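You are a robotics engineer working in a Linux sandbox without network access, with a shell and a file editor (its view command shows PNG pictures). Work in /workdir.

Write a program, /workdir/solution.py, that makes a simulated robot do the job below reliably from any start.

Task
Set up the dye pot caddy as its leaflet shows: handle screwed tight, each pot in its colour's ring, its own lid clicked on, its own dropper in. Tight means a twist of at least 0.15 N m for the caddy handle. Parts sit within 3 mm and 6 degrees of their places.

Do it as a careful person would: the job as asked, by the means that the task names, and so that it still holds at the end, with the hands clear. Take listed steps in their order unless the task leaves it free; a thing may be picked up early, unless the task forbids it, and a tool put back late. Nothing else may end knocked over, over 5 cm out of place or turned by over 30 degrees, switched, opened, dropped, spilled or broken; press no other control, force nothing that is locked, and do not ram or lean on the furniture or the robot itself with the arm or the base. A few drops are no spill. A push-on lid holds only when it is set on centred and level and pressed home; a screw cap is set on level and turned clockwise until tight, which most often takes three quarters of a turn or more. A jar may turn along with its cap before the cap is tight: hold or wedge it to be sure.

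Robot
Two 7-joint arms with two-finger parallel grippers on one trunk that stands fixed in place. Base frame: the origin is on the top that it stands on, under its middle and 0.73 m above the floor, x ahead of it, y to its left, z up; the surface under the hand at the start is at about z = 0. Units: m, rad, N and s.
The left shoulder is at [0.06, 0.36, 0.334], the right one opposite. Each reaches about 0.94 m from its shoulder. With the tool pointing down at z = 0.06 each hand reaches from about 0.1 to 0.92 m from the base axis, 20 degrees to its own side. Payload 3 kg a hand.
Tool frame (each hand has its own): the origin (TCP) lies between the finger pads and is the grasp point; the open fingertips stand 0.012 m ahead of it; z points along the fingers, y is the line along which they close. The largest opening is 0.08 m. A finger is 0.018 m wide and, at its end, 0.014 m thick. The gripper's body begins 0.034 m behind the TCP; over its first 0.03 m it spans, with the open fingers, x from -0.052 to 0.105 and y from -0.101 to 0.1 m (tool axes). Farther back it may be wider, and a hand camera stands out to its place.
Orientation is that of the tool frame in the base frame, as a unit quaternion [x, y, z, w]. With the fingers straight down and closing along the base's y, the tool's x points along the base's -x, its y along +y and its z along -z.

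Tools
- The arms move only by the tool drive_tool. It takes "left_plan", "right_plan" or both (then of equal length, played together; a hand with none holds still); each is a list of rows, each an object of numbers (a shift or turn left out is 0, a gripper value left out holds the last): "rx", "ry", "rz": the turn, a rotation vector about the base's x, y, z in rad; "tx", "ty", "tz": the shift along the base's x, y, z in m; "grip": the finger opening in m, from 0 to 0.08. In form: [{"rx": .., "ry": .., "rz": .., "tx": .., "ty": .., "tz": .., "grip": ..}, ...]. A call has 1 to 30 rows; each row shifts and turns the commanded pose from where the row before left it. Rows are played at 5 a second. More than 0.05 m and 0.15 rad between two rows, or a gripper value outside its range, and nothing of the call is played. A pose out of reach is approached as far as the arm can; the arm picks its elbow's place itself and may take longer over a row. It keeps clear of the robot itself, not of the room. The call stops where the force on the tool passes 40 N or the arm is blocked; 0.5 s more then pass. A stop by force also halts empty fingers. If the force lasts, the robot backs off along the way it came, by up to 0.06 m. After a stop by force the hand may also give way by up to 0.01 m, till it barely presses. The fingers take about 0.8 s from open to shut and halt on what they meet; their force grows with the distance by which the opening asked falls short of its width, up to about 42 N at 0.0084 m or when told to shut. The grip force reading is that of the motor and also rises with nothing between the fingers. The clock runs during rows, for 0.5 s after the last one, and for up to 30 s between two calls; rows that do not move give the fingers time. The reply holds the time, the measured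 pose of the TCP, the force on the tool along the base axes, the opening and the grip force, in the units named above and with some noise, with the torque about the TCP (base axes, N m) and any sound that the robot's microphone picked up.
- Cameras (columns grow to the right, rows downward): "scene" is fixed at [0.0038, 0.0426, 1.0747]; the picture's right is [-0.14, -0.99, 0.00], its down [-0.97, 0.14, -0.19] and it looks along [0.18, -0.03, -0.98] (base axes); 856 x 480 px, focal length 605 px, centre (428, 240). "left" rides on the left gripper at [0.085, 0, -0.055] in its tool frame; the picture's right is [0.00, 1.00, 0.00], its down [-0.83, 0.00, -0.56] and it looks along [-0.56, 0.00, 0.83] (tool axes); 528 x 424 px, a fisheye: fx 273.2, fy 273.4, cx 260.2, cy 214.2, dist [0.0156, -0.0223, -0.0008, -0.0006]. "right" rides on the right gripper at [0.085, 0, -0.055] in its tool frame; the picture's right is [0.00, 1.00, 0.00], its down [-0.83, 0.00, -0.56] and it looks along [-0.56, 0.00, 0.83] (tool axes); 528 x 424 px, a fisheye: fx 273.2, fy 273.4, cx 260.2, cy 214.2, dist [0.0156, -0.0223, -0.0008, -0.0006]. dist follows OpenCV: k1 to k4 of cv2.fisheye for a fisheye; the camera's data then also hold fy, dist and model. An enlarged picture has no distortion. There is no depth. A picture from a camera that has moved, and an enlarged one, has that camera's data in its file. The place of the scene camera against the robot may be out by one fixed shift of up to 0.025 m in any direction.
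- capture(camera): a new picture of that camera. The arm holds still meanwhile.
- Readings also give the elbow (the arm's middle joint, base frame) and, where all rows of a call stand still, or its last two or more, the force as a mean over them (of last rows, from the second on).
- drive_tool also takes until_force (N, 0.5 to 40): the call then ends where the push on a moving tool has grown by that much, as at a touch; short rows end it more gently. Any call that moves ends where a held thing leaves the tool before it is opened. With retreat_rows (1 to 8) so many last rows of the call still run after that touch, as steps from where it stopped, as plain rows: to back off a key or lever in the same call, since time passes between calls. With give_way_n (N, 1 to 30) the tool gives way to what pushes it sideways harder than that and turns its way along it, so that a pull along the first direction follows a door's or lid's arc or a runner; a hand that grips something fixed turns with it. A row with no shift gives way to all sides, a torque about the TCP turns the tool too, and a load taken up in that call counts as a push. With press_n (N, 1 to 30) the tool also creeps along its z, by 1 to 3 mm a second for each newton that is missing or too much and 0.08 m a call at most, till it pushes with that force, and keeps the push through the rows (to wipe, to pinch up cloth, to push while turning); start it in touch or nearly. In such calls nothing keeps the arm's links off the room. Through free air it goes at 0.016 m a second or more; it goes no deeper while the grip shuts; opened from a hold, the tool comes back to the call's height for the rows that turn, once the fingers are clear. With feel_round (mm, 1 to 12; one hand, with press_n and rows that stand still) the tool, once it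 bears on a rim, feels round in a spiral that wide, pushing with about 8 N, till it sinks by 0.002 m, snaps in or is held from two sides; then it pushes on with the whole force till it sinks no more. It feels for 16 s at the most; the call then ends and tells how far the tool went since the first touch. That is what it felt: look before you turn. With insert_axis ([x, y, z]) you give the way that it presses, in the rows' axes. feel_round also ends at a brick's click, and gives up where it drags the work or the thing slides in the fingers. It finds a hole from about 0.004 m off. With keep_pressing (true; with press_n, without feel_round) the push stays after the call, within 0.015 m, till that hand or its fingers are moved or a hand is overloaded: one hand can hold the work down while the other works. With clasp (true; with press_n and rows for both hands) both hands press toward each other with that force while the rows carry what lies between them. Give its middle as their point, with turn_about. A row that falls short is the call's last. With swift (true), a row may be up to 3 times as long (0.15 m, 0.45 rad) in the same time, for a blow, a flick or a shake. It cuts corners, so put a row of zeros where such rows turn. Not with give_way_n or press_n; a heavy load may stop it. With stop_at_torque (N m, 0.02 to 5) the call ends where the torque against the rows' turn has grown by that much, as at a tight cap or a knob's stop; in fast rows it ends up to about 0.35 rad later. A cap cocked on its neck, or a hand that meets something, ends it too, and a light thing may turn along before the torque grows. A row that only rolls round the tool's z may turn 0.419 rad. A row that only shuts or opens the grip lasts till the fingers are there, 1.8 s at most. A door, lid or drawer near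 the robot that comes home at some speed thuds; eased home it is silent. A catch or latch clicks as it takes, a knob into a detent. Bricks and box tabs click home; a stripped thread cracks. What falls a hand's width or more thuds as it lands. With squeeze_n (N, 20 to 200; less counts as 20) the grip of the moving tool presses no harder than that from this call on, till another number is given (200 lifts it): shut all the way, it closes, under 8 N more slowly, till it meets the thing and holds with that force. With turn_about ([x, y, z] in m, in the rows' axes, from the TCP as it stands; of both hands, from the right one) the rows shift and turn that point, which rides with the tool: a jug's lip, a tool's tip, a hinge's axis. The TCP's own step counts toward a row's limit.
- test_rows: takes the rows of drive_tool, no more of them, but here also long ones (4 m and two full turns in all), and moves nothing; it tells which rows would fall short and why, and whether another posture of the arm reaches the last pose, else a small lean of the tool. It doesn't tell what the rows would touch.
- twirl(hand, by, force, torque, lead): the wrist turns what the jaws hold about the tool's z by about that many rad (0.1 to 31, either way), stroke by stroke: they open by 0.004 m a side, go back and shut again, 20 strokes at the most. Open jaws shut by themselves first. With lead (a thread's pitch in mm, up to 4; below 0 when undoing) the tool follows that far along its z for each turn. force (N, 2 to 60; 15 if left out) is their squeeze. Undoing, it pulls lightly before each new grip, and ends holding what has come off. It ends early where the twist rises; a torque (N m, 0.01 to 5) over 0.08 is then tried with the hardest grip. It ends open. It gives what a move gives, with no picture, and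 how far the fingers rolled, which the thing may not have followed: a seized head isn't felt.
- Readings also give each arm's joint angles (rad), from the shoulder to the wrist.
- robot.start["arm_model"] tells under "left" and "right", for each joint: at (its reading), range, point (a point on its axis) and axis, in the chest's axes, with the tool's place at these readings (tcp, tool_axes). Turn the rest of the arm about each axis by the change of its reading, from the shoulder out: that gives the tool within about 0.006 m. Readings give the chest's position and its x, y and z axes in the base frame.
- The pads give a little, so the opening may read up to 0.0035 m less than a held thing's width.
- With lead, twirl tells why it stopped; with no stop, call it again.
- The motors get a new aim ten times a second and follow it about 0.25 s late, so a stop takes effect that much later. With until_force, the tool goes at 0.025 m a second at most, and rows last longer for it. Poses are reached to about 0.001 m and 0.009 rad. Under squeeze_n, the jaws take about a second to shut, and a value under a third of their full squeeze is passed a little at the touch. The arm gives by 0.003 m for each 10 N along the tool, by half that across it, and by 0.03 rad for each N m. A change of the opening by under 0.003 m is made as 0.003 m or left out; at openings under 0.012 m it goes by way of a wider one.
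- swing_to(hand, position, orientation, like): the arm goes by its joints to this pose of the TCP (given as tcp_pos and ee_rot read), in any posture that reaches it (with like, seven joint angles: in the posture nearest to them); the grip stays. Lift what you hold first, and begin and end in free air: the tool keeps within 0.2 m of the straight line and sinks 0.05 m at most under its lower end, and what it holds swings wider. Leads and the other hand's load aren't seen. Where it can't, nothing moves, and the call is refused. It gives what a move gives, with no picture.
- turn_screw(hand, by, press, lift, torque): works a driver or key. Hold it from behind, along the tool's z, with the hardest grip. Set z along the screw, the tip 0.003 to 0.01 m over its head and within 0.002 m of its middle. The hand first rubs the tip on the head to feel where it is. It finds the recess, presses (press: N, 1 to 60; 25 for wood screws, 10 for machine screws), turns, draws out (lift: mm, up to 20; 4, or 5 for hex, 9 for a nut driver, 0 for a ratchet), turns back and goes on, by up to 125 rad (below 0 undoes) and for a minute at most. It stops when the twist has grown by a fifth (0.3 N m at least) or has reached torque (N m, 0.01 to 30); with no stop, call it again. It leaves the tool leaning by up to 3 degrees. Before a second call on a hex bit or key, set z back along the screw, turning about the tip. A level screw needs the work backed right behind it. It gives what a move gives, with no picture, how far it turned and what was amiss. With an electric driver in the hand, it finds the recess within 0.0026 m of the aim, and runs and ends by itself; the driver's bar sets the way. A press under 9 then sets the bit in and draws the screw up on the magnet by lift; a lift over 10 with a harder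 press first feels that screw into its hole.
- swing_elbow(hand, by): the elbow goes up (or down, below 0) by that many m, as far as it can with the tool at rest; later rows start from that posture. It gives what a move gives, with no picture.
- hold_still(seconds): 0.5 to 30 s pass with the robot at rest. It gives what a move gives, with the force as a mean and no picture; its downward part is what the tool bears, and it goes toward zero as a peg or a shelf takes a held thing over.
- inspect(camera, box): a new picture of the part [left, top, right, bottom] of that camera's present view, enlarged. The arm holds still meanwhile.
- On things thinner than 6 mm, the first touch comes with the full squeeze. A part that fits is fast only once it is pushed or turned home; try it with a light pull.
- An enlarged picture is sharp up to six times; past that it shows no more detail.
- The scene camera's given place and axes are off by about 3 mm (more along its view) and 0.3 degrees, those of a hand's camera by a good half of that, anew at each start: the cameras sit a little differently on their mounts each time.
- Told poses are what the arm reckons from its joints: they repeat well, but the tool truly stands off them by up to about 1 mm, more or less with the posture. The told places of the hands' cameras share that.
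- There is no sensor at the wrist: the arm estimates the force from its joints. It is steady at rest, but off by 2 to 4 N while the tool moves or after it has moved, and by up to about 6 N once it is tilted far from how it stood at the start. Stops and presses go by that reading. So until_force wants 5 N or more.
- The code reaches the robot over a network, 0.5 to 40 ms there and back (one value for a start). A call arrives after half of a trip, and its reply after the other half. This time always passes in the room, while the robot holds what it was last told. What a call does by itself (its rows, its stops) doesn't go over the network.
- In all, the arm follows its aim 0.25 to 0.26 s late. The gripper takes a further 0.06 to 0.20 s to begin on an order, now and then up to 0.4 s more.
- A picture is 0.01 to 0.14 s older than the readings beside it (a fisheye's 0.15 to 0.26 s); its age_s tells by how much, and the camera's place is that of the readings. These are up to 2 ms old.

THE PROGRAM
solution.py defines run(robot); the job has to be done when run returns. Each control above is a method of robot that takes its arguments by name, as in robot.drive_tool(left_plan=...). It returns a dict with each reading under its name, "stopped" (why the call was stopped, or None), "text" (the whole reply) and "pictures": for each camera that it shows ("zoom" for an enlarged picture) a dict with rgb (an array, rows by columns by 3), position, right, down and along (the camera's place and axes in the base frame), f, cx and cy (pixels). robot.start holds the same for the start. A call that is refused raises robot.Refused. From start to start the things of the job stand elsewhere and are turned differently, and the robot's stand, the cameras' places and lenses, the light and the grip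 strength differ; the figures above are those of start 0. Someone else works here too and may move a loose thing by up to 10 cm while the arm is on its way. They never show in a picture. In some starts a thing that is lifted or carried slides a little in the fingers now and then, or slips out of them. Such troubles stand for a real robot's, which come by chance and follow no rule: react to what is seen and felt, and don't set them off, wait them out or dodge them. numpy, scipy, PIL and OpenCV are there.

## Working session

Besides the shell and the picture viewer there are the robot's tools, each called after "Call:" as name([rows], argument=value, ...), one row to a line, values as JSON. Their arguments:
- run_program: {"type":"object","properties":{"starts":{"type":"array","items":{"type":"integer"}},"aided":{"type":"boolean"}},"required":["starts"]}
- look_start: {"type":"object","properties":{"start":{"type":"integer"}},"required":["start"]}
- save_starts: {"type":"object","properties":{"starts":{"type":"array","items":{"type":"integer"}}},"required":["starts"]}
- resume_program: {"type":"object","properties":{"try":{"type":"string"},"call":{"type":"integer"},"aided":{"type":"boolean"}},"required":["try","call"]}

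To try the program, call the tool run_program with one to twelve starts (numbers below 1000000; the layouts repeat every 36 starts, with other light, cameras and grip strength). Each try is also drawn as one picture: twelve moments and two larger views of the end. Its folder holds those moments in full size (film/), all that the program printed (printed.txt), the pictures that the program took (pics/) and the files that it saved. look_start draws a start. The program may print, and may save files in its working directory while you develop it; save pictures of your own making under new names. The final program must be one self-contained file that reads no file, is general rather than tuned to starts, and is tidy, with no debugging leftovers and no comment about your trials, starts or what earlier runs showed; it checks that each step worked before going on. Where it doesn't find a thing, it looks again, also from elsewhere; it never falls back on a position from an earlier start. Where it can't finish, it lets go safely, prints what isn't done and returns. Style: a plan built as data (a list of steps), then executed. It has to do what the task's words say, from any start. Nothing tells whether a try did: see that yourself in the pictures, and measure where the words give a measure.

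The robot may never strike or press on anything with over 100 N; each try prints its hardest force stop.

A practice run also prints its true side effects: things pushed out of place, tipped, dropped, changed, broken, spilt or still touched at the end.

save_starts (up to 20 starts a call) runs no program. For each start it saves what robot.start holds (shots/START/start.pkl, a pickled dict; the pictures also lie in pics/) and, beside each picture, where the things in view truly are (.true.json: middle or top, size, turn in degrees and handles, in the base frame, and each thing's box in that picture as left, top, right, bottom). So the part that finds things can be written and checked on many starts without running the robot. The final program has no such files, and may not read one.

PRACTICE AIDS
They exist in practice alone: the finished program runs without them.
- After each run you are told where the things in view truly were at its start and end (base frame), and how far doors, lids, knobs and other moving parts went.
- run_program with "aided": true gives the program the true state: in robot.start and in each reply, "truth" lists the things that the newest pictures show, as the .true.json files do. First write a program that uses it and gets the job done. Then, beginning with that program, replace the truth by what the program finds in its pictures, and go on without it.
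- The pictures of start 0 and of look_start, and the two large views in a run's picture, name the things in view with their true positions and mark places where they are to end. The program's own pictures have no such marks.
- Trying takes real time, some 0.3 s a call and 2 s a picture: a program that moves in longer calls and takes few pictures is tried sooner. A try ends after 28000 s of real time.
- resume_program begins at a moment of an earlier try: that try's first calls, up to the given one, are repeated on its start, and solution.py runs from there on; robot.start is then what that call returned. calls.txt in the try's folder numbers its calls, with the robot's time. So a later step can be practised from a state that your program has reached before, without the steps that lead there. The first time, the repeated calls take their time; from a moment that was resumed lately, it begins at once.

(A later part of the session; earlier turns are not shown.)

```bash
cd /workdir; cat dev/parts/50_body.py dev/parts/60_motion.py
```

```text
# -------------------------------------------------------------------------------- the robot's body

# The right arm; the left one is its mirror image at the same joint readings.
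SHOULDER, UPPER_ARM, FOREARM, TO_TCP = np.array([[.06, -.36, .334], [.0825, 0, .316], [-.0825, 0, .384],
                                                 [-.088, 0, .207]])
CHAIN = ((SHOULDER, 2), (0, 1), (0, 2), (UPPER_ARM, 1), (FOREARM, 2), (0, 1), (TO_TCP, 2))    # offset, axis
LOWEST = np.array([-2.80, -1.66, -2.80, .75, -2.20, -.40, -3.58])
HIGHEST = np.array([2.80, 1.66, 2.80, 2.99, 2.20, 2.20, 2.01])
EASY = np.array([.3, .1, 0., 2.2, 0., .8, -.8])
HIGH = np.array([0., -.3, 0., 2., 0., 1.44, 0.])
PARKED = np.array([0., -.35, -1.1, 1.8, -.3, 1.45, 0.])
FINGERS_DOWN = np.diag([-1., 1., -1.])
CAMERA = np.array([.085, 0, -.055])


def beads(a, b, count, radius):
    return np.c_[np.linspace(a, b, count), np.full(count, radius)]


# Balls (x, y, z, radius) that cover the links, each in the frame of its joint.
ARM_BALLS = {
    1: beads((0, -.07, 0), (0, .07, 0), 3, .07),
    2: beads((0, 0, .08), (.03, 0, .26), 4, .075),
    3: np.r_[beads((0, -.06, 0), (0, .06, 0), 2, .075), beads((-.0825, 0, .08), (-.0825, 0, .3), 4, .072)],
    4: beads((0, -.055, 0), (0, .055, 0), 3, .068),
    5: beads((-.088, 0, -.035), (-.088, 0, .085), 5, .053),
}
HAND_BALLS = np.r_[
    beads((0, -.082, -.054), (0, .082, -.054), 11, .021), beads((0, -.072, -.080), (0, .072, -.080), 7, .033),
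    [(x, y, -.043, .01) for x in (.011, -.011) for y in (-.094, .094)],
    beads((0, -.07, -.125), (0, .07, -.125), 3, .035), beads((-.038, 0, -.066), (-.038, 0, -.078), 2, .018),
    beads((.05, 0, -.085), (.07, 0, -.08), 2, .012), [(.09, 0, -.074, .024)]]
FINGER_BALLS = np.array([(0, .007, .003, .0105), (0, .011, -.012, .012), (0, .018, -.026, .013)])
# The foot and the bracket of the mast, and the arms' bases with the room that the robot keeps round them.
ROBOT_STAND = [solid((0, 0), .07, radius=.055), solid((-.031, 0), .115, (.099, .028), .01)] + [
    one for y in (.36, -.36) for one in (solid((.021, y), .144, (.049, .007), .084), solid((.06, y), .35, radius=.072))]
MAST_BALLS = beads((-.01, 0, .1), (-.17, 0, .85), 20, .045)


def mirrored(hand, poses):
    signs = np.array([1, 1 if hand == 'right' else -1, 1, 1])
    return poses * signs * signs[:, None]


def link_poses(hand, joints):
    """The frames of the seven joints, the last of them the tool's, for a batch of postures."""
    pose, poses = np.eye(4), []
    for angles, (offset, axis) in zip(np.atleast_2d(joints).T, CHAIN):
        step = np.tile(pose_of(offset), (len(angles), 1, 1))
        step[:, :3, :3] = (about_y if axis == 1 else about_z)(angles)
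        pose = pose @ step
        poses.append(pose)
    return mirrored(hand, np.array(poses))


def within_limits(joints):
    return ((joints > LOWEST) & (joints < HIGHEST)).all(-1)


def strain(joints):
    """How awkward postures are: far from the easy one, or near the end of a joint's range."""
    room = np.minimum(joints - LOWEST, HIGHEST - joints)
    return ((joints - EASY) ** 2 @ [.1, .15, .2, .1, .2, .1, .02]) + (ramp(room, .3, 0) ** 2).sum(-1) * .6


def postures(hand, tool):
    """All postures that put the tool at a pose, one for each step of the last joint."""
    tool = mirrored(hand, tool)
    q7 = np.arange(LOWEST[6], HIGHEST[6], .03)
    flange = tool[:3, :3] @ about_z(-q7)
    to_wrist = tool[:3, 3] - flange @ TO_TCP - SHOULDER
    upper, fore, found = length(UPPER_ARM), length(FOREARM), []
    with np.errstate(invalid='ignore'):
        q4 = (np.arctan2(UPPER_ARM[0], UPPER_ARM[2]) - np.arctan2(FOREARM[0], FOREARM[2])
              + np.arccos((length(to_wrist) ** 2 - upper ** 2 - fore ** 2) / (2 * upper * fore)))
        in_forearm, in_flange = about_y(-q4) @ UPPER_ARM + FOREARM, np.einsum('nji,nj->ni', flange, to_wrist)
        swing = np.arccos(in_forearm[:, 2] / np.hypot(in_flange[:, 0], in_flange[:, 2]))
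        for wrist, side in itertools.product((1, -1), repeat=2):
            q6 = (np.arctan2(-in_flange[:, 0], in_flange[:, 2]) + wrist * swing + 2) % (2 * np.pi) - 2
            turned = np.einsum('nij,nj->ni', about_y(q6), in_flange)
            q5 = np.arctan2(turned[:, 1], -turned[:, 0])
            arm = flange @ about_y(-q6) @ about_z(-q5) @ about_y(-q4)
            found.append(np.c_[np.arctan2(side * arm[:, 1, 2], side * arm[:, 0, 2]), side * np.arccos(arm[:, 2, 2]),
                               np.arctan2(side * arm[:, 2, 1], -side * arm[:, 2, 0]), q4, q5, q6, q7])
        found = np.concatenate(found)
        return found[within_limits(found)]


def follow(hand, joints, tools):
    """The postures reached by moving the tool to nearby poses with the least joint motion, and which are good."""
    tools = mirrored(hand, tools)
    for _ in range(5):
        frames = link_poses('right', joints)
        turn = Rotation.from_matrix(tools[..., :3, :3] @ frames[6, :, :3, :3].swapaxes(1, 2)).as_rotvec()
        miss = np.c_[tools[..., :3, 3] - frames[6, :, :3, 3], .3 * turn]
        axes = np.array([frame[:, :3, axis] for frame, (_, axis) in zip(frames, CHAIN)])
        levers = frames[6, :, :3, 3] - frames[..., :3, 3]
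        slopes = np.concatenate([np.cross(axes, levers), .3 * axes], -1).swapaxes(0, 1)
        damped = slopes.swapaxes(1, 2) @ slopes + 1e-4 * np.eye(6)
        joints = joints + (slopes @ np.linalg.solve(damped, miss[..., None]))[..., 0]
    return joints, (length(miss) < .001) & within_limits(joints)


def moved_balls(frames, balls):
    centres = balls[:, :3] @ frames[:, :3, :3].swapaxes(1, 2) + frames[:, None, :3, 3]
    return np.concatenate([centres, np.broadcast_to(balls[:, 3:], centres[..., :1].shape)], -1)


def finger_balls(gap):
    one = FINGER_BALLS + [0, gap / 2, 0, 0]
    return np.r_[one, one * [1, -1, 1, 1]]


def lowest_tip(tools, gap):
    """The height of the lowest corner of the fingertips."""
    return tools[..., 2, 3] - np.abs(tools[..., 2, :3]) @ [.009, gap / 2 + .01, .012]


def load_balls(part, in_hand):
    spec = part.spec
    heights = np.linspace(.01, spec.height - .01, 1 + int(spec.height / .014))
    radii = [max(spec.radius_at(height + np.array([-.01, 0, .01]))) for height in heights]
    return np.c_[placed(in_hand, np.outer(heights, UP)), radii]


def apart(ones, others):
    """The least distance between two sets of balls."""
    between = ones[..., :, None, :].astype(np.float32) - (others * [1, 1, 1, -1])[..., None, :, :].astype(np.float32)
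    return (length(between[..., :3]) - between[..., 3]).min((-1, -2))


class Room:
    """The free room round one arm, while the other one stands still."""

    def __init__(self, hand, solids, other_joints, gap, load, daring):
        self.hand, self.solids, self.gap, self.daring = hand, solids, gap, daring
        self.tips = np.r_[finger_balls(gap), load]
        other = link_poses(HANDS[1 - HANDS.index(hand)], other_joints)
        self.fixed = np.concatenate([MAST_BALLS] + [moved_balls(other[k], balls)[0] for k, balls in ARM_BALLS.items()]
                                    + [moved_balls(other[6], np.array([(0, 0, -.06, .13)]))[0]])

    def of_hand(self, tools):
        balls = moved_balls(tools, np.r_[self.tips, HAND_BALLS])
        over_table = (balls[..., 2] - balls[..., 3])[:, 2 * len(FINGER_BALLS):].min(1)
        over_table[lowest_tip(tools, self.gap) < -.002] = -1
        return np.minimum((distance_to(self.solids, balls[..., :3]) - balls[..., 3]).min(1), over_table) + self.daring

    def of_arm(self, joints):
        frames = link_poses(self.hand, joints)
        links = [moved_balls(frames[k], balls) for k, balls in ARM_BALLS.items()]
        near, far = np.concatenate(links[:2], 1), np.concatenate(links[2:], 1)
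        hand = moved_balls(frames[6], np.r_[HAND_BALLS[::2], HAND_BALLS[-1:], self.tips])
        end, whole = np.concatenate(links[3:] + [hand], 1), np.concatenate(links + [hand], 1)
        return np.min([self.of_hand(frames[6]), apart(end, near), apart(whole, self.fixed),
                       (np.minimum(distance_to(self.solids, far[..., :3]), far[..., 2]) - far[..., 3]).min(1)], 0)


# ---------------------------------------------------------------------------------- planning moves

@dataclass
class Grasp:
    """A way to hold a part as it rests."""
    tools: np.ndarray       # tool poses that hold it alike, at different angles round its axis
    opening: float
    width: float
    slant: float            # angle between the fingers and the part's axis
    penalty: float


@dataclass
class Stance:
    """A way to bring the tool to a part or a place: it swings to a look-out and goes straight on from there."""
    hand: str
    path: np.ndarray        # tool poses from the look-out to the contact
    joints: np.ndarray      # posture at the look-out
    cost: float
    grasp: Grasp = None

    def is_like(self, other):
        return (self.hand == other.hand and length(self.joints - other.joints) < .4
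                and np.allclose(self.path[:, 2, 2:], other.path[:, 2, 2:], atol=.008))


def tool_pose(point, yaw, tilt):
    """Fingers down, then tilted (above 0 the camera rises) and turned."""
    return pose_of(point, about_z(yaw) @ FINGERS_DOWN @ about_y(tilt))


def kept_above(tool, level, opening):
    """The tool drawn back till its open fingertips clear a level."""
    back = UP if abs(tool[2, 1]) < .01 else tool[:3, 2] / tool[2, 2]
    return shifted(tool, back * max(level + .0015 - lowest_tip(tool, opening), 0))


def end_grasps(part, upturned=False):
    """The ways to hold a part by its upper end, or by the lower one where that is up."""
    spec, frame, ledge = part.spec, part.pose, part.spec.ledge
    width = spec.width_at(spec.height - spec.grip if upturned else spec.grip)
    opening = width + .014 if part.astray or upturned else spec.opening
    if upturned:
        frame, ledge = frame @ pose_of(UP * spec.height, FINGERS_DOWN), 0.
    for tilt in TILTS:
        tools = [frame @ kept_above(tool_pose(UP * spec.grip, yaw, tilt), ledge, opening) for yaw in YAWS]
        tools = [tool for tool in tools if tool[2, 2] < -.3]
        if tools:
            yield Grasp(np.array(tools), opening, width, np.pi - abs(tilt) if upturned else abs(tilt), 2.5 * abs(tilt))


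def side_grasps(part):
    """The ways to hold a lying part across its axis. Fingers that come askew turn it as they close."""
    spec, pose, axis = part.spec, part.pose, part.pose[:3, 2]
    for height, side, tilt in itertools.product((spec.grip, *spec.lying_grips), (1, -1), LYING_TILTS):
        width, point = spec.width_at(height), placed(pose, UP * height)
        square, floor = tool_pose(point, heading(side * axis), tilt), part.astray * max(point[2] - .009, 0)
        if apart(HAND_BALLS, load_balls(part, np.linalg.inv(square) @ pose)) < .002:
            continue
        slant = np.arccos(-square[:3, 2] @ axis) if height > spec.profile[0][1] else np.pi
        for turns, opening, penalty in ((np.outer(ROLLS, axis), width + .014, 0.),
                                        (np.outer(SKEWS, UP), 1.3 * width + .028, 2.))[:1 + part.astray]:
            tools = [kept_above(pose_of(point, turn @ square[:3, :3]), floor, opening) for turn in turn_by(turns)]
            tools = [tool for tool in tools if length(tool[:3, 3] - point) < .008]
            if tools and opening < .08:
                yield Grasp(np.array(tools), opening, width, slant, penalty + 1.5 * (LYING_TILTS[0] - side * tilt))


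def grasps(part):
    """The ways to hold a part as it rests, the best first."""
    lean, (upright, upturned) = lean_of(part.pose) / DEG, (100, 100) if part.kind == 'lid' else (45, 135)
    found = side_grasps(part) if upright < lean < upturned else end_grasps(part, lean >= upturned)
    return sorted(found, key=lambda grasp: grasp.penalty)


def pinched(tool, pose):
    """The pose of a part in the tool's frame, once the closing fingers have centred it and turned it square."""
    pose = np.linalg.inv(tool) @ pose
    point, axis = placed(pose, UP * np.linalg.inv(pose)[2, 3]), pose[:3, 2]
    return pose_of(point * [1, 0, 1], turn_onto(axis, axis * [1, 0, 1])) @ shifted(pose, -point)


def path_to(contact, way, aside=0.):
    """Poses from a look-out to the contact; aside takes the look-out away from its camera's side."""
    away = np.cross(contact[:3, 1], UP) * aside
    return np.array([shifted(contact, way * share + away * out)
                     for share, out in ((1, 1), (1, 0), (.55, 0), (.25, 0), (0, 0))])


def placing_paths(part, in_hand, place):
    """Paths that set a held part on a place, with a look-out from which the part hides nothing of it."""
    contact = place @ np.linalg.inv(in_hand)
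    eye, depth = placed(contact, CAMERA) - place[:3, 3], part.spec.entry - part.spec.seat
    rise = max(LOOK_OUT - contact[2, 3], depth + .03, .06)
    out, (radius, low) = length(eye[:2]), part.spec.profile[0]
    drop = eye[2] + rise - depth
    aside = np.clip(out + RING_RADIUS - drop * (out - radius - .006) / max(eye[2] - low, .01), 0, .07)
    spins = [place @ pose_of(0, about_z(yaw)) @ np.linalg.inv(place) for yaw in YAWS]
    return [np.array([path_to(spin @ contact, UP * rise, out) for spin in spins]) for out in (aside, 0.)]


def way_off(tool):
    """Where the open tool goes to leave a part that it has set down."""
    upright = tool[2, 2] < -np.cos(42 * DEG) and abs(tool[2, 1]) < .1
    return shifted(tool, APPROACH * UP if upright else -.055 * tool[:3, 2])


def easy_postures(room, tool):
    """A few clear postures for a pose of the tool, unlike each other and as easy as can be."""
    found, unlike = postures(room.hand, tool), []
    found = found[np.argsort(strain(found))]
    while len(found):
        unlike.append(found[0])
        found = found[length(found - found[0]) > .6]
    return np.array(unlike)[room.of_arm(np.array(unlike)) > TIGHT][:3] if unlike else []


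def stances(room, room_to_arrive, paths, letting_go=False):
    """The feasible ways to follow one of these paths, the best first."""
    hand = room.hand
    paths = paths[room.of_hand(paths[:, -1]) > TIGHT] if len(paths) else []
    options = [(path, posture) for path in paths for posture in easy_postures(room, path[-1])]
    if not options:
        return []
    paths, joints = map(np.array, zip(*options))
    good, clear, worst = np.ones(len(joints), bool), 1., 0.
    if letting_go:
        after, good = follow(hand, joints, np.array([way_off(tool) for tool in paths[:, -1]]))
        clear = room.of_arm(after)
    for tools in paths.swapaxes(0, 1)[::-1]:
        joints, reached = follow(hand, joints, tools)
        good, clear, worst = good & reached, np.minimum(clear, room.of_arm(joints)), np.maximum(worst, strain(joints))
    good &= (clear > TIGHT) & (room_to_arrive.of_arm(joints) > .012)
    costs = worst + 2 * ramp(clear, .025, TIGHT) ** 2
    return [Stance(hand, paths[k], joints[k], costs[k]) for k in np.argsort(costs) if good[k]]


def swing_is_clear(room, a, b, margin_at):
    """Whether the arm can go evenly by its joints from a to b, within the bounds that a swing has."""
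    coarse = np.linspace(a, b, 9)
    tools = link_poses(room.hand, coarse)[6]
    points, line = tools[:, :3, 3], tools[-1, :3, 3] - tools[0, :3, 3]
    along = np.clip((points - points[0]) @ line / (line @ line + 1e-9), 0, 1)
    if (length(points - points[0] - along[:, None] * line).max() > .16
            or points[:, 2].min() < points[[0, -1], 2].min() - .035
            or tools[:, 2, 2].max() > tools[[0, -1], 2, 2].max() + .3):
        return False
    way = length(np.diff(points, axis=0)).sum() + .12 * np.abs(b - a)[4:].sum()
    fine = np.linspace(a, b, 2 + int(way / .015))
    return all((room.of_arm(joints) > margin_at(joints)).all() for joints in (coarse, fine))


def waypoints(room, ends, margin, count):
    """Clear postures to go by: over both ends, round them, and at random between and above them."""
    found, raised, random = [], ends, np.random.default_rng(count)
    for _ in range(3):
        raised, reached = follow(room.hand, raised, link_poses(room.hand, raised)[6] + pose_of(UP * .06) - np.eye(4))
        found += list(raised[reached])
    between = ends[0] + np.clip(random.uniform(-.3, 1.3, (3 * count, 1)), 0, 1) * (ends[1] - ends[0])
    high = np.c_[between[:, 0] + between[:, 2], np.tile(HIGH[1:6], (3 * count, 1)), between[:, 6]]
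    more = between + random.random((3 * count, 1)) ** 2 * (high - between) + random.normal(0, .2, (3 * count, 7))
    more = more[within_limits(more)]
    return np.array(found + list(more[room.of_arm(more) > margin + .01][:count])).reshape(-1, 7)


def route(room, start, goal, refused=()):
    """Postures to swing through from start to goal, clear of everything and without the refused swings."""
    def margin_at(joints):
        """Close to an end that is tight, less room has to do."""
        away = length(link_poses(room.hand, joints)[6][:, None, :3, 3] - end_points)
        return np.minimum(margin, (slack + 8 * margin * (away + .05 * length(joints[:, None] - ends))).min(1))

    def passable(a, b):
        return (all(length(np.r_[a, b] - swing) > .3 for swing in refused) and swing_is_clear(room, a, b, margin_at))

    ends = np.array([start, goal])
    end_points, slack = link_poses(room.hand, ends)[6][:, :3, 3], room.of_arm(ends) - .003
    for margin, count in ((.025, 40), (.015, 100), (.007, 120)):
        nodes = np.r_[ends, waypoints(room, ends, margin, count)]
        costs = length((nodes[:, None] - nodes) * [1, 1, 1, 1, .5, .5, .3]) + .4
        np.fill_diagonal(costs, 0)
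        queue, ways = [(0., 0., 0, 0)], {}
        while queue:
            _, cost, node, before = heapq.heappop(queue)
            if node not in ways and (node == 0 or passable(nodes[before], nodes[node])):
                ways[node] = ways[before] + [node] if node else []
                if node == 1:
                    return nodes[ways[1]]
                for after in set(range(len(nodes))) - set(ways):
                    total = cost + costs[node, after]
                    heapq.heappush(queue, (total + costs[after, 1], total, after, node))
    raise Blocked('there is no clear way for the arm')


# ------------------------------------------------------------------------------ the robot's controls

class Arms:
    """The robot's calls, and the readings that they last gave."""

    def __init__(self, robot):
        self.robot, self.now, self.heard, self.cameras = robot, robot.start, [], {}

    def call(self, name, **arguments):
        try:
            reply = getattr(self.robot, name)(**arguments)
        except self.robot.Refused as refusal:
            raise Blocked(f'{name} was refused: {refusal}') from None
        if 'left_tcp_pos' in reply:
            self.now = reply
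        if reply.get('heard'):
            self.heard.append(str(reply['heard']))
        if 'left the tool' in (reply.get('stopped') or ''):     # the fingers take a while to show it
            self.call('hold_still', seconds=1.)
        return reply

    def tool(self, hand):
        return pose_of(self.now[hand + '_tcp_pos'], Rotation.from_quat(self.now[hand + '_ee_rot']).as_matrix())

    def joints(self, hand):
        return np.array(self.now[hand + '_joint angles'])

    def gap(self, hand):
        return self.now[hand + '_finger_gap']

    def push(self, hand):
        """How hard the tool presses down."""
        return self.now[hand + '_force'][2]

    def rows_to(self, hand, goal, step=.03):
        tool = self.tool(hand)
        move = np.r_[goal[:3, 3] - tool[:3, 3], turn_between(tool, goal)]
        count = int(min(27, 1 + max(length(move[:3]) / step, length(move[3:]) / .08)))
        return [dict(zip(('tx', 'ty', 'tz', 'rx', 'ry', 'rz'), map(float, move / count)))] * count

    def drive(self, hand, rows, **options):
        """Play rows; tells why they were stopped, if they were."""
        return self.call('drive_tool', **{hand + '_plan': rows}, **options)['stopped']

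    def miss(self, hand, goal):
        """How far the tool is from a pose, a turn counted at the end of a held part."""
        tool = self.tool(hand)
        return max(length(goal[:3, 3] - tool[:3, 3]), .06 * length(turn_between(tool, goal)))

    def glide(self, hand, goal, within=.003):
        """Move the tool straight to a pose through free air."""
        for _ in range(3):
            if self.miss(hand, goal) < within:
                return
            stopped = self.drive(hand, self.rows_to(hand, goal) + [{}] * 3)
            if stopped:
                raise Trouble(stopped)
        if self.miss(hand, goal) > .003:
            raise Blocked('the arm falls short')

    def feel(self, hand, goal, force):
        """Move the tool slowly toward a pose till it meets something."""
        return self.drive(hand, self.rows_to(hand, goal, .004) + [{}] * 2, until_force=force)

    def press(self, hand, force, **options):
        return self.drive(hand, [{}] * 6, press_n=force, insert_axis=[0, 0, -1], **options)

    def ease(self, hand):
        """Take the load off a tool that presses down."""
        if self.push(hand) > 5:
            self.drive(hand, [{'tz': .0003 * (self.push(hand) - 2)}, {}, {}])

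    def grip(self, hand, gap, **options):
        if abs(self.gap(hand) - gap) > .003:
            self.drive(hand, [{'grip': gap}, {}], **options)

    def roll(self, hand, angle, step, **options):
        """Turn the tool about the vertical."""
        count = int(min(28, 1 + abs(angle) / step))
        return self.drive(hand, [{'rz': float(angle / count)}] * count + [{}], **options)

    def check_path(self, hand, path):
        shifts = np.diff(np.r_[[self.tool(hand)[:3, 3]], path[:, :3, 3]], axis=0)
        rows = [dict(zip(('tx', 'ty', 'tz'), map(float, shift))) for shift in shifts]
        if self.call('test_rows', **{hand + '_plan': rows}).get(hand + ' hand would fall short'):
            raise Blocked('the arm would fall short')

    def swing(self, hand, joints):
        goal = link_poses(hand, joints)[6, 0]
        stopped = self.call('swing_to', hand=hand, position=goal[:3, 3].tolist(), like=joints.tolist(),
                            orientation=Rotation.from_matrix(goal[:3, :3]).as_quat().tolist())['stopped']
        if stopped:
            raise Trouble(stopped)

    def picture(self, hand, of=None):
        """A new picture: the whole view, or enlarged round some points. The first one calibrates the camera."""
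        if of is None:
            self.call('hold_still', seconds=.5)
            data = self.call('capture', camera=hand)['pictures'][hand]
        else:
            data = self.call('inspect', camera=hand, box=self.box_round(hand, of))['pictures']['zoom']
        tool, gap = self.tool(hand), self.gap(hand)
        if hand not in self.cameras:
            white = white_of(data['rgb'])
            first = Picture(data, white, tool, gap)
            self.cameras[hand] = first, white, mount_of(first)
        _, white, mount = self.cameras[hand]
        return Picture(data, white, tool, gap, mount)

    def box_round(self, hand, points):
        first = self.cameras[hand][0]
        pixels = first.project(placed(first.tool @ np.linalg.inv(self.tool(hand)), points))
        half = np.clip(np.ptp(pixels, axis=0).max() / 2 + 15, 60, 190)
        middle = np.clip((pixels.min(0) + pixels.max(0)) / 2, half, first.size - half)
        return [int(edge) for edge in (*middle - half, *middle + half)]
```

```bash
cd /workdir; cat dev/parts/20_things.py dev/parts/40_world.py; cat dev/tail.py dev/sum.sh dev/build.sh dev/ed.py
```

```text
# -------------------------------------------------------------------------------------- the things

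@dataclass(frozen=True)
class Kind:
    """A kind of round part. Heights on a part count from its lower end."""
    profile: tuple      # (radius, height) along its coloured outline
    grip: float         # height at which it is taken
    ledge: float        # height under which the fingertips cannot go
    width: float        # finger gap when it is held
    opening: float      # finger gap on the way to it
    squeeze: float
    steepest: float     # greatest angle between the fingers and its axis when it is put home
    stands: float       # height of its lower end above the table while it waits
    on_side: tuple      # the same, and the rise of its axis, when it is laid down; a lid tips upright from there
    entry: float        # height of its lower end where it meets its place in the caddy
    seat: float         # the same when it is home
    lying_grips: tuple = ()     # further heights at which it can be taken when it lies
    tube: tuple = ()            # profile of a colourless piece under the coloured one

    @property
    def radius(self):
        return max(radius for radius, _ in self.profile)

    @property
    def height(self):
        return self.profile[-1][1]

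    def radius_at(self, height):
        return np.interp(height, *np.array(self.tube + self.profile).T[::-1])

    def width_at(self, height):
        return self.width + 2 * (self.radius_at(height) - self.radius_at(self.grip))


KINDS = {
    'handle': Kind(profile=((.021, 0), (.022, .001), (.022, .008), (.0122, .016), (.0105, .030), (.0105, .097),
                            (.013, .104), (.0178, .110), (.0178, .126), (.015, .131), (.009, .134)),
                   grip=.119, ledge=0., width=.0345, opening=.060, squeeze=200, steepest=12 * DEG,
                   stands=0., on_side=(.022, -2 * DEG), entry=.038, seat=.028, lying_grips=(.08, .05)),
    'pot': Kind(profile=((.0208, 0), (.0226, .004), (.0232, .018), (.0258, .048), (.0261, .052), (.026, .058)),
                grip=.046, ledge=0., width=.0496, opening=.074, squeeze=25, steepest=48 * DEG,
                stands=0., on_side=(.023, 4 * DEG), entry=.024, seat=.008),
    'lid': Kind(profile=((.0288, 0), (.0289, .011), (.028, .012), (.009, .012), (.009, .022)),
                grip=.017, ledge=.012, width=.0168, opening=.040, squeeze=30, steepest=22 * DEG,
                stands=0., on_side=(.06, 30 * DEG), entry=.066, seat=.057),
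    'dropper': Kind(profile=((.0105, .060), (.0105, .066), (.009, .068), (.0104, .076), (.0104, .0957),
                             (.0078, .1028), (.002, .106)),
                    grip=.085, ledge=0., width=.0205, opening=.040, squeeze=20, steepest=70 * DEG,
                    stands=.005, on_side=(.004, 5 * DEG), entry=.079, seat=.019, lying_grips=(.074, .045, .022),
                    tube=((.0014, 0), (.0045, .014), (.0045, .060))),
}
BOARD_HALF, BOARD_TOP, RING_RADIUS = .098, .024, .036
BLOCK_TOP, BLOCK_RIM = .04, .027
LID_HOLE = (.005, .022)     # heights of its two ends
RINGS = {'yellow': (.055, .055), 'blue': (.055, -.055), 'green': (-.055, -.055), 'red': (-.055, .055)}


def disc(radius, height=0.):
    return (radius, height - .0002), (radius, height)


def stack(kinds):
    """The profile of a ring with these parts on it."""
    profile = disc(RING_RADIUS, BOARD_TOP)
    for kind in map(KINDS.get, kinds):
        upper = tuple((r, z + kind.seat) for r, z in kind.profile if z + kind.seat > BOARD_TOP)
        profile = tuple(point for point in profile if point[1] <= upper[0][1] + 1e-6) + upper
    return profile


# A model is a list of round pieces: (colour, profile, pose of the piece in the model). The leaflet, a
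# tent of card, is known by the four lids in its view from above; its origin is the middle of its front edge.
LEAFLET_HALF, LEAFLET_TOP, LEAFLET_LEAN, LEAFLET_TO_WALL = .21, .265, 27 * DEG, .215
LEAFLET_MARGIN = .125       # so much bare card may lie beside a leaflet's first drawing
LEAFLET = [(colour, disc(.0177), pose_of([height * np.tan(LEAFLET_LEAN), across, height],
                                         about_y(LEAFLET_LEAN - np.pi / 2)))
           for colour, across, height in (('blue', -.1545, .036), ('green', -.096, .036),
                                          ('yellow', -.1545, .089), ('red', -.096, .089))]


@dataclass(eq=False)
class Part:
    kind: str
    colour: str
    pose: np.ndarray = None     # None while it is held or its place is not known
    home: bool = False          # it is in its place in the caddy
    astray: bool = False        # it may rest in any way, on or against other things

    def __str__(self):
        return self.kind if self.kind == 'handle' else f'{self.colour} {self.kind}'

    @property
    def spec(self):
        return KINDS[self.kind]

    @property
    def model(self):
        return [(self.colour, self.spec.profile, np.eye(4))]

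    @property
    def whole_model(self):
        return self.model + ([('pale', self.spec.tube, np.eye(4))] if self.spec.tube else [])

    @property
    def lying(self):
        return lies(self.pose)

    def middle(self, pose):
        """The middle of its coloured piece."""
        return placed(pose, UP * (self.spec.profile[0][1] + self.spec.height) / 2)

    def agree(self, pose, other):
        """Whether two poses put its coloured piece at the same place."""
        ends = np.outer([self.spec.profile[0][1] - .01, self.spec.height + .01], UP)
        return length(placed(pose - other, ends)).max() < .005

    def rests(self):
        """The ways in which it usually rests, at the origin, each with a weight for how likely it is."""
        yield pose_of(UP * self.spec.stands), 1.
        if self.kind != 'lid':
            yield self.on_its_side(), 1. if self.kind == 'handle' else .6

    def on_its_side(self):
        height, rise = self.spec.on_side
        return pose_of([-self.spec.height / 2, 0, height], about_y(np.pi / 2 - rise))


# -------------------------------------------------------------------------- what stands on the table

def solid(centre, top, half=(0., 0.), radius=0., yaw=0., taper=0.):
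    """A rounded box that stands on the table; with taper it narrows upward like a tent."""
    return [centre[0], centre[1], np.cos(yaw), np.sin(yaw), *half, radius, top, taper]


def distance_to(solids, points):
    """The distance from each point to the nearest solid, below 0 inside one."""
    x, y, cos, sin, half_u, half_v, radius, top, taper = np.array(solids, np.float32).T
    points = np.asarray(points, np.float32)
    dx, dy, z = points[..., :1] - x, points[..., 1:2] - y, points[..., 2:]
    u = (np.abs(dx * cos + dy * sin) - half_u + taper * z) / np.hypot(1, taper)
    v = np.abs(dy * cos - dx * sin) - half_v
    side = np.hypot(np.maximum(u, 0), np.maximum(v, 0)) + np.minimum(np.maximum(u, v), 0) - radius
    over = z - top
    return (np.hypot(np.maximum(side, 0), np.maximum(over, 0)) + np.minimum(np.maximum(side, over), 0)).min(-1)


def corners_of(one, margin):
    x, y, cos, sin, half_u, half_v, radius, top, taper = one
    rim = ROUND[1::3]
    flats = [(np.sign(rim) * [half_u - taper * z, half_v] + rim * (radius + margin), z) for z in (0, top + margin)]
    return np.concatenate([np.c_[flat @ [[cos, sin], [-sin, cos]] + [x, y], np.full(len(rim), z)] for flat, z in flats])


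def solid_of(part, pose):
    ends = placed(pose, [[0, 0, 0], [0, 0, part.spec.height]])
    radius = part.spec.radius if part.kind != 'handle' or lies(pose) else .019
    top = ends[:, 2].max() + radius * np.sin(lean_of(pose))
    return solid(ends.mean(0), top, (length((ends[1] - ends[0])[:2]) / 2, 0), radius, heading(ends[1] - ends[0]))


def tent(front, half):
    depth = LEAFLET_TOP * np.tan(LEAFLET_LEAN)
    return solid(placed(front, [depth, 0, 0]), LEAFLET_TOP, (depth, half), .003, heading(front[:, 0]),
                 np.tan(LEAFLET_LEAN))


def accounted_for(picture, known, margin=.008):
    """The pixels that the known solids may cover."""
    mask = np.zeros(picture.size[::-1], np.uint8)
    for corners in (corners_of(one, margin) for one in known):
        if picture.shows(np.r_[corners, [corners.mean(0)]]).any():
            picture.paint(mask, corners)
    return mask


def strange_pixels(picture, accounted, colours):
    """The pixels of these colours that are not accounted for."""
    strange = np.uint8(np.max([picture.maps[colour] for colour in colours], 0) > .5) & ~accounted
    return cv2.morphologyEx(strange, cv2.MORPH_OPEN, np.ones((3, 3)))


def taken_up(pictures, known, palettes, points):
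    """For each set of colours: which points lie on strange pixels in most pictures, and on bare ones in no near one."""
    votes, views = np.zeros((len(palettes), *points.shape[:-1])), 0
    for picture in pictures:
        accounted, pixels = accounted_for(picture, known), picture.project(points).reshape(len(points), -1, 2)
        shown, near = picture.shows(points), length(points - picture.eye) < .6
        plain = shown & near & (picture.sample(accounted, pixels).reshape(shown.shape) == 0)
        views += shown
        for vote, colours in zip(votes, palettes):
            strange = cv2.dilate(strange_pixels(picture, accounted, colours), np.ones((5, 5)))
            vote += np.where(picture.sample(strange, pixels).reshape(shown.shape), shown, plain * -len(pictures))
    return votes > .7 * views


class World:
    """Where the parts, the caddy, the leaflet and all other things are."""

    def __init__(self):
        self.handle = Part('handle', 'wood')
        self.parts = [self.handle] + [Part(kind, colour) for kind in ('pot', 'lid', 'dropper') for colour in COLOURS]
        self.caddy = self.leaflet = self.block = None
        self.others = [solid((.4, 0), .15, (.4, 1.2)), solid((.65, 0), .28, (.22, 1.2))]    # till they are seen
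        self.strangers = []                 # the same, as seen before anything fell

    def part(self, kind, colour):
        return next(part for part in self.parts if (part.kind, part.colour) == (kind, colour))

    def caddy_model(self, colours=COLOURS):
        return [(colour, stack(part.kind for part in self.parts if part.home and part.colour == colour),
                 pose_of([*RINGS[colour], 0])) for colour in colours]

    def place_of(self, part):
        """The pose of a part when it is home."""
        return self.caddy @ pose_of([*RINGS.get(part.colour, (0, 0)), part.spec.seat])

    def located(self, but=()):
        """The parts whose poses are known, each with its pose."""
        return [(part, self.place_of(part) if part.home else part.pose) for part in self.parts
                if part not in but and (part.home or part.pose is not None)]

    def board(self):
        return solid(self.caddy[:, 3], BOARD_TOP, (BOARD_HALF, BOARD_HALF), yaw=heading(self.caddy[:, 0]))

    def known(self, but=()):
        solids = [solid_of(part, pose) for part, pose in self.located(but)]
        if self.caddy is not None:
            solids.append(self.board())
        if self.leaflet is not None:
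            solids.append(tent(self.leaflet, LEAFLET_HALF))
        return solids

    def solids(self, but=()):
        wall = None if self.leaflet is None else solid((self.leaflet[0, 3] + LEAFLET_TO_WALL + .5, 0), 2., (.5, 2.))
        return self.known(but) + self.others + ROBOT_STAND + [one for one in (self.block, wall) if one]

    def under(self, part):
        """The parts that are home in the same ring."""
        return [one for one in self.parts if one.home and one.colour == part.colour and one is not part]

    def sighting(self, pictures, part):
        """How much better the pictures bear out a ring with this part on it than without it."""
        before, scores = part.home, []
        for part.home in (True, False):
            model = self.caddy_model([part.colour])
            poses = [fit([one], model, self.caddy, [.001, .001, .0003, 0, 0, 0], (.003, .0015)) for one in pictures]
            scores.append([agreement(one, model, pose, .0009) for one, pose in zip(pictures, poses)])
        part.home = before
        return np.mean(np.subtract(*scores))

    def read(self, pictures):
        """Find everything anew in pictures of the whole table. Gives the parts that were not found."""
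        def best(found, earlier):
            weight, pose = max(found, key=lambda one: one[0], default=(0, None))
            return pose if weight > .15 else earlier

        def open_to_parts(pose):
            point = pose[:3, 3] * [1, 1, 0]
            return -.2 < point[0] < .8 and abs(point[1]) < .8 and distance_to(closed, point) > 0

        self.leaflet = best(search(pictures, LEAFLET, np.eye(4), lambda pose: pose[0, 0] > .7), self.leaflet)
        closed = ROBOT_STAND[:1] + ([] if self.leaflet is None else [tent(self.leaflet, LEAFLET_HALF)])
        self.caddy = best(search(pictures, self.caddy_model(), np.eye(4), open_to_parts), self.caddy)
        loose = [part for part in self.parts if not part.home]
        if self.caddy is None or self.leaflet is None:
            return loose
        for part in loose:
            part.pose = None
        closed = self.known()
        found = [(weight * likely, pose, part) for part in loose for rest, likely in part.rests()
                 for weight, pose in search(pictures, part.model, rest, open_to_parts)]
        for weight, pose, part in sorted(found, key=lambda one: -one[0]):
            if weight > .15 and part.pose is None and distance_to(self.known(), part.middle(pose)) > .004:
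                part.pose = pose
        waiting = [part.pose[:2, 3] for part in loose if part.spec.tube and part.pose is not None and not part.lying]
        if len(waiting) == len(COLOURS):
            centre, sides, angle = cv2.minAreaRect(np.float32(waiting))
            self.block = solid(centre, BLOCK_TOP, np.array(sides) / 2 + BLOCK_RIM, yaw=angle * DEG)
        return [part for part in loose if part.pose is None]

    def read_others(self, pictures):
        """Find all that does not belong to the job."""
        self.others = self.leaflets_beside(pictures)
        self.others += self.clutter(pictures)
        self.strangers = self.strangers or self.others

    def leaflets_beside(self, pictures):
        """Tents for the leaflets of other jobs, which stand in one row with ours."""
        tents = []
        for side in (1, -1):
            across, height = np.meshgrid(side * np.arange(LEAFLET_HALF + .06, .9, .01), np.arange(.03, .22, .01))
            points = self.leaflet[:3, 3] + np.stack([height * np.tan(LEAFLET_LEAN), across, height], -1)
            drawn = np.flatnonzero(taken_up(pictures, self.known(), [COLOURS], points)[0].sum(0) > 1)
            edge = across[0, drawn[0] if len(drawn) else -1] - side * LEAFLET_MARGIN
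            tents.append(tent(pose_of(self.leaflet[:3, 3] + [0, edge + side * .4, 0]), .4))
        return tents

    def clutter(self, pictures):
        """Boxes round all other coloured things."""
        step, known, boxes = .006, self.known() + self.others, []
        grid = np.stack(np.meshgrid(np.arange(0, .7, step), np.arange(-.8, .8, step), np.arange(.015, .14, .012),
                                    indexing='ij'), -1)
        for taken in taken_up(pictures, known, [(colour,) for colour in COLOURS + ('other',)], grid):
            tops = (taken * grid[..., 2]).max(-1)
            for level in (.01, .045, .08):
                count, labels = cv2.connectedComponents(np.uint8(tops > level))
                for cells in (labels == label for label in range(1, count)):
                    if taken[cells].sum() > 5:
                        centre, sides, angle = cv2.minAreaRect(np.float32(grid[..., 0, :2][cells]))
                        top = tops[cells].max() + .012 if level > .07 else min(tops[cells].max() + .012, level + .04)
                        boxes.append(solid(centre, top, np.array(sides) / 2, step / 2, angle * DEG))
        return boxes

    def clues(self, picture, part, on_board=False):
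        """For each pixel, from -1 to 1, how it speaks against or for a fallen part on its ray."""
        wooden = [self.board()] + [self.block] * bool(self.block)
        alike = accounted_for(picture, [tent(self.leaflet, LEAFLET_HALF)] + self.strangers)
        hiding = accounted_for(picture, wooden[on_board:] + ROBOT_STAND, 0)
        if part is self.handle:
            alike |= accounted_for(picture, wooden, .002)
            for ring, (radius, value) in itertools.product(RINGS.values(), ((.034, 0), (.028, 1))):
                for mask in (alike, hiding):
                    picture.paint(mask, placed(self.caddy, [[*rim, BOARD_TOP] for rim in ring + ROUND * radius]), value)
        else:
            alike |= picture.silhouette(self.caddy_model([part.colour]), self.caddy)
        for other, pose in self.located([part]):
            (alike if other.colour == part.colour else hiding)[picture.silhouette(other.whole_model, pose) > 0] = 1
        alike, colour = cv2.dilate(alike, np.ones((3, 3))), picture.maps[part.colour]
        shown = picture.shows(picture.on_level(np.indices(picture.size).T, .02))
        return (colour * (1 - alike) - (1 - colour) * (1 - (alike | hiding))) * shown

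    def whereabouts(self, pictures, part):
        """Points at which a fallen part may be, the most likely first."""
        grid = np.stack(np.meshgrid(np.arange(-.1, .72, .008), self.leaflet[1, 3] + np.arange(-.52, .52, .008),
                                    np.arange(.01, .12, .008)), -1)
        votes = sum(picture.sample(self.clues(picture, part), picture.project(grid.reshape(len(grid), -1, 3)))
                    for picture in pictures)
        heaps = uniform_filter(np.maximum(votes, 0).reshape(grid.shape[:3]) ** 2, 3)
        points = [] if part.pose is None else [part.middle(part.pose)]
        for _ in range(2):
            near = length(grid - grid[heaps == heaps.max()][0]) < part.spec.height / 2 + .02
            points.append(np.average(grid[near], 0, heaps[near] ** 2 + 1e-9))
            heaps[near] = 0
        points.insert(-1, part.middle(self.place_of(part)))
        return [point for k, point in enumerate(points) if all(length(point - other) > .04 for other in points[:k])]

    def trace(self, pictures, close, part, point):
        """The pose of a fallen part near a point, however it has come to rest, and the weight of the evidence."""
        def weight(pose):
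            rays = rays_near(close, clues[-len(close):], part.middle(pose), size, 20000)
            share = clues_met(spec, pose[None, :3, 3], pose[None, :3, 2], rays)[0] / 20000 * 4 * size ** 2 / area
            signs = [agreement(picture, part.model, pose, .001) + (part.kind == 'lid' and hole_seen(picture, pose))
                     for picture in close]
            return (share + np.mean(signs)) * (.7 if spec.tube and lean_of(pose) > 135 * DEG else 1)

        spec, on_board = part.spec, bool(distance_to([self.board()], point * [1, 1, 0]) < -.005)
        size, area = spec.height / 2 + .025, max(2 * np.trapezoid(*np.array(spec.profile).T), np.pi * spec.radius ** 2)
        clues = [self.clues(picture, part, on_board) for picture in pictures + close]
        found = list(likely_poses(pictures + close, clues, part, point))
        found += [fit(close, part.model, pose, [.001] * 3 + [.03] * 3, (.003, .0015), part.middle(pose))
                  for pose in found]
        expected = [self.place_of(part)]
        if part.pose is not None:
            expected.append(fit(close, part.model, part.pose, [.003, .003, .0003, 0, 0, .05], CLOSE_REACHES[1:]))
        return max([(weight(pose), pose) for pose in found] + [(1.1 * weight(pose), pose) for pose in expected],
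                   key=lambda one: one[0])

    def settle(self, part, pose):
        """Take note of where a fallen part is. It may have fallen into its place, but a lid needs its click."""
        part.home = part.kind in ('pot', 'dropper') and part.agree(pose, self.place_of(part))
        part.pose, part.astray = (None, False) if part.home else (pose, True)


# ---- debug harness (not part of the final program)
import time as _time, traceback as _tb, pickle as _pk
np.set_printoptions(precision=4, suppress=True, linewidth=200)
_L = open('log.txt', 'w'); _S = {'n': 0, 'truth': [], 'job': None}
def _log(*a):
    job = _S['job']; sc = _S.pop('scores', None)
    print('%4d %6.1f' % (_S['n'], job.arms.now['time'] if job else 0), *a, *(['score', *sc] if sc else []), file=_L, flush=True)
def _true(kind, point):
    name = {'handle': 'caddy handle', 'pot': 'dye pot', 'lid': 'pot lid', 'dropper': 'dropper', 'caddy': 'pot caddy'}[kind]
    c = [t for t in _S['truth'] if t['name'] == name]
    if not c: return ''
    t = min(c, key=lambda t: length(np.array(t['centre']) - point))
    return 'ERR %s tilt %s' % (((point - t['centre']) * 1e3).round(1), t.get('tilt')) + (' yaw %s' % t.get('yaw') if kind == 'caddy' else '')
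def _mid(part, pose): return placed(pose, UP * part.spec.height / 2)
_call = Arms.call
def _c(self, name, **k):
    try: r = _call(self, name, **k)
    except Trouble as e:
        _log('   REFUSED', str(e)[:200]); raise
    _S['n'] += 1
    if r.get('truth'): _S['truth'] = r['truth']
    h = k.get('hand') or k.get('camera') or ('left' if 'left_plan' in k else 'right')
    o = {a: b for a, b in k.items() if not a.endswith('_plan') and a not in ('hand', 'position', 'orientation', 'like', 'camera', 'insert_axis')}
    if name in ('drive_tool', 'swing_to', 'twirl'):
        rows = k.get(h + '_plan', [])
        d = np.sum([[x.get(a, 0) for a in ('tx', 'ty', 'tz', 'rx', 'ry', 'rz')] for x in rows], 0) if rows else ''
        _log('   ', name[:5], h[0], d if name != 'swing_to' else 'dq %.2f' % np.abs(self.joints(h) - k['like']).max(), o or '', '-> p', self.tool(h)[:3, 3], 'F', np.round(r[h + '_force'], 0),
             'gap', r[h + '_finger_gap'], 'STOP: ' + r['stopped'] if r['stopped'] else '', 'HEARD ' + str(r['heard']) if r.get('heard') else '',
             'tq %s' % r[h + '_wrist_torque'] if 'stop_at_torque' in k else '')
    elif name != 'hold_still': _log('   ', name, h[0], o or '', 'SHORT ' + r[h + ' hand would fall short'] if r.get(h + ' hand would fall short') else '')
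    return r
Arms.call = _c
def _wrap(name, before=None, after=None):
    f = getattr(Job, name)
    def g(self, *a, **k):
        _S['job'] = self; t0 = _time.process_time()
        if before: _log(name, before(self, *a))
        try: r = f(self, *a, **k)
        except Exception as e:
            if not getattr(e, 'seen', 0): _log(name, 'TROUBLE', e if isinstance(e, Trouble) else _tb.format_exc())
            e.seen = 1; raise
        if after: _log(name, after(self, r, *a), 'cpu %.1f' % (_time.process_time() - t0) if _time.process_time() - t0 > 4 else '')
        return r
    setattr(Job, name, g)
def _state(job):
    W = job.world
    return {'parts': [(p.pose, p.home) for p in W.parts], 'caddy': W.caddy, 'leaflet': W.leaflet, 'block': W.block, 'others': list(W.others), 'hand': job.hand, 'turned': job.turned}
def _world(job):
    W = job.world
    _pk.dump(_state(job), open('world%03d.pkl' % _S['n'], 'wb'))
    return ' '.join('%s:%s' % (p.colour[0] + p.kind[0].upper(), 'H' if p.home else None if p.pose is None else str(_mid(p, p.pose)[:2].round(3)) + 'L' * int(p.lying)) for p in W.parts) + ' caddy %s %.1f' % (W.caddy[:2, 3], heading(W.caddy[:, 0]) / DEG)
def _tilt(T): return 'yaw %.0f tilt %.0f roll %.0f' % (heading(T[:, 1]) / DEG - 90, np.arctan2(T[2, 0], -T[2, 2]) / DEG, np.arcsin(T[2, 1]) / DEG)
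def _inhand(s):
    d = s.hold.pose; o = _S['ih']; g = UP * s.hold.part.spec.grip
    return 'by %s swing %.1f lean %.1f %s' % ((placed(d - o, g) * 1e3).round(1), (np.arctan2(d[0, 2], -d[2, 2]) - np.arctan2(o[0, 2], -o[2, 2])) / DEG, lean_of(s.tool @ d) / DEG, _true(s.hold.part.kind, _mid(s.hold.part, s.tool @ d)))
_wrap('start'); _wrap('finish', lambda s: '==========')
_wrap('survey', None, lambda s, r, *a: _world(s))
_wrap('fit_part', lambda s, p: (_world(s), '========== %s' % p)[1], lambda s, r, p: 'done')
_wrap('tighten', lambda s: '==========', lambda s, r: 'turned %.1f' % s.turned)
_wrap('recover', lambda s, *a: '!!!!!!')
_wrap('check_surroundings'); _wrap('travel'); _wrap('glide')
_wrap('take', lambda s, p, o: '%s %d options' % (p, len(o)), lambda s, r, p, o: bool(s.hold))
_wrap('put_down', lambda s, p: '%s lean %.0f' % (p[0][:3, 3], lean_of(p[0]) / DEG) if isinstance(p, list) and p else 'back')
_wrap('take_stance', None, lambda s, r, o: '%s %s cost %.2f q %s' % (r.hand, _tilt(r.path[-1]), r.cost, r.joints.round(2)) if r else 'NONE of %d' % len(o))
_wrap('look_at', None, lambda s, r, p, *a: '%s moved %.1f %s' % (p, r * 1e3, _true(p.kind, _mid(p, p.pose))))
_wrap('look_in_hand', None, lambda s, r: _inhand(s))
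_lih = Job.look_in_hand
def _lih2(s): _S['ih'] = s.hold.pose; return _lih(s)
Job.look_in_hand = _lih2
_wrap('look_at_caddy', None, lambda s, r, *a: '%s %.1f %s' % (s.world.caddy[:3, 3], heading(s.world.caddy[:, 0]) / DEG, _true('caddy', s.world.caddy[:3, 3] + [0, 0, .019])))
_wrap('check_home', None, lambda s, r, p: '%s' % (_true(p.kind, _mid(p, s.world.place_of(p)))))
_wrap('seat', None, lambda s, r, p, place: '%s height %.1f mm, off %s' % (r, s.height_over(place) * 1e3, (((s.tool @ s.hold.pose)[:2, 3] - place[:2, 3]) * 1e3).round(1)))
_run = run
def run(robot):
    try: _run(robot)
    except Exception:
        _log(_tb.format_exc()); print(_tb.format_exc()[-600:])
    _log('END cpu %.0f' % _time.process_time())
_P = []; _picture = Arms.picture
def _pic(self, hand, of=None):
    p = _picture(self, hand, of); job = _S['job']; W = job.world
    by = [f.name for f in _tb.extract_stack() if f.name in ('look_closely', 'look_round', 'check_surroundings', 'look_at', 'look_in_hand', 'look_at_caddy', 'check_home')][-1]
    _P.append(dict(_state(job), n=_S['n'], hand=hand, tool=p.tool, gap=p.gap, white=self.cameras[hand][1], eye=self.cameras[hand][2], by=by,
                   held=W.parts.index(job.hold.part) if job.hold else None, in_hand=job.hold and job.hold.pose, truth=_S['truth']))
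    _pk.dump(_P, open('pics.pkl', 'wb'))
    return p
Arms.picture = _pic
_agreement = agreement
def agreement(picture, model, pose, slack):
    r = _agreement(picture, model, pose, slack)
    if picture.dist is None: _S.setdefault('scores', []).append('%.2f' % r)
    return r
_trace = World.trace
def _tr(self, pictures, close, part, point):
    w, pose = _trace(self, pictures, close, part, point); _S.pop('scores', None)
    _log('trace', part, point.round(3), len(close), 'w %.2f lean %.0f' % (w, lean_of(pose) / DEG), _mid(part, pose).round(3), _true(part.kind, _mid(part, pose)), ' '.join('%d/%d' % (a * 100, b * 100) for a, b in getattr(self, 'debug', [])))
    return w, pose
World.trace = _tr
_wrap('hunt', None, lambda s, r, p, *a: '%s %s' % (p, 'HOME' if p.home else 'LOST' if p.pose is None else 'astray' if p.astray else 'as read'))
#!/bin/bash
# anomalies of tries
for r in "$@"; do echo "== $r $(tail -1 $r/log.txt)"
grep -E 'seat False|TROUBLE|REFUSED|NONE|SHORT|thud|put_down|tighten turned|Traceback|take False|look_in_hand by.*(-|[ \[])([3-9]|[1-9][0-9])\.[0-9]*[] ].*swing' $r/log.txt | sed -E 's/ +/ /g; s/height //; s/swing_to was refused: //; s/; nothing moved//; s/SHORT row ([0-9]) \(row [0-9]: the arm would/SHORT\1/; s/; no clear.*//; s/^ ?([0-9]+) [0-9.]+ /\1 /' | cut -c1-${W:-110} | tr '\n' '|'; echo; done
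#!/bin/bash
# usage: dev/build.sh [tail files]
cd /workdir; cat dev/parts/*.py "$@" > solution.py; python -m py_compile solution.py && wc -l solution.py
def sub(p,a,b,new):
    s=open(p).read(); i=s.index(a); j=s.index(b,i) if b else len(s); open(p,'w').write(s[:i]+new+s[j:])
def rep(p,a,new):
    s=open(p).read(); assert a in s,(p,a); open(p,'w').write(s.replace(a,new))
H,T,V,W,B,M,J,P=['/workdir/dev/parts/%s.py'%n for n in('10_head','20_things','30_vision','40_world','50_body','60_motion','70_job','80_plan')]
```

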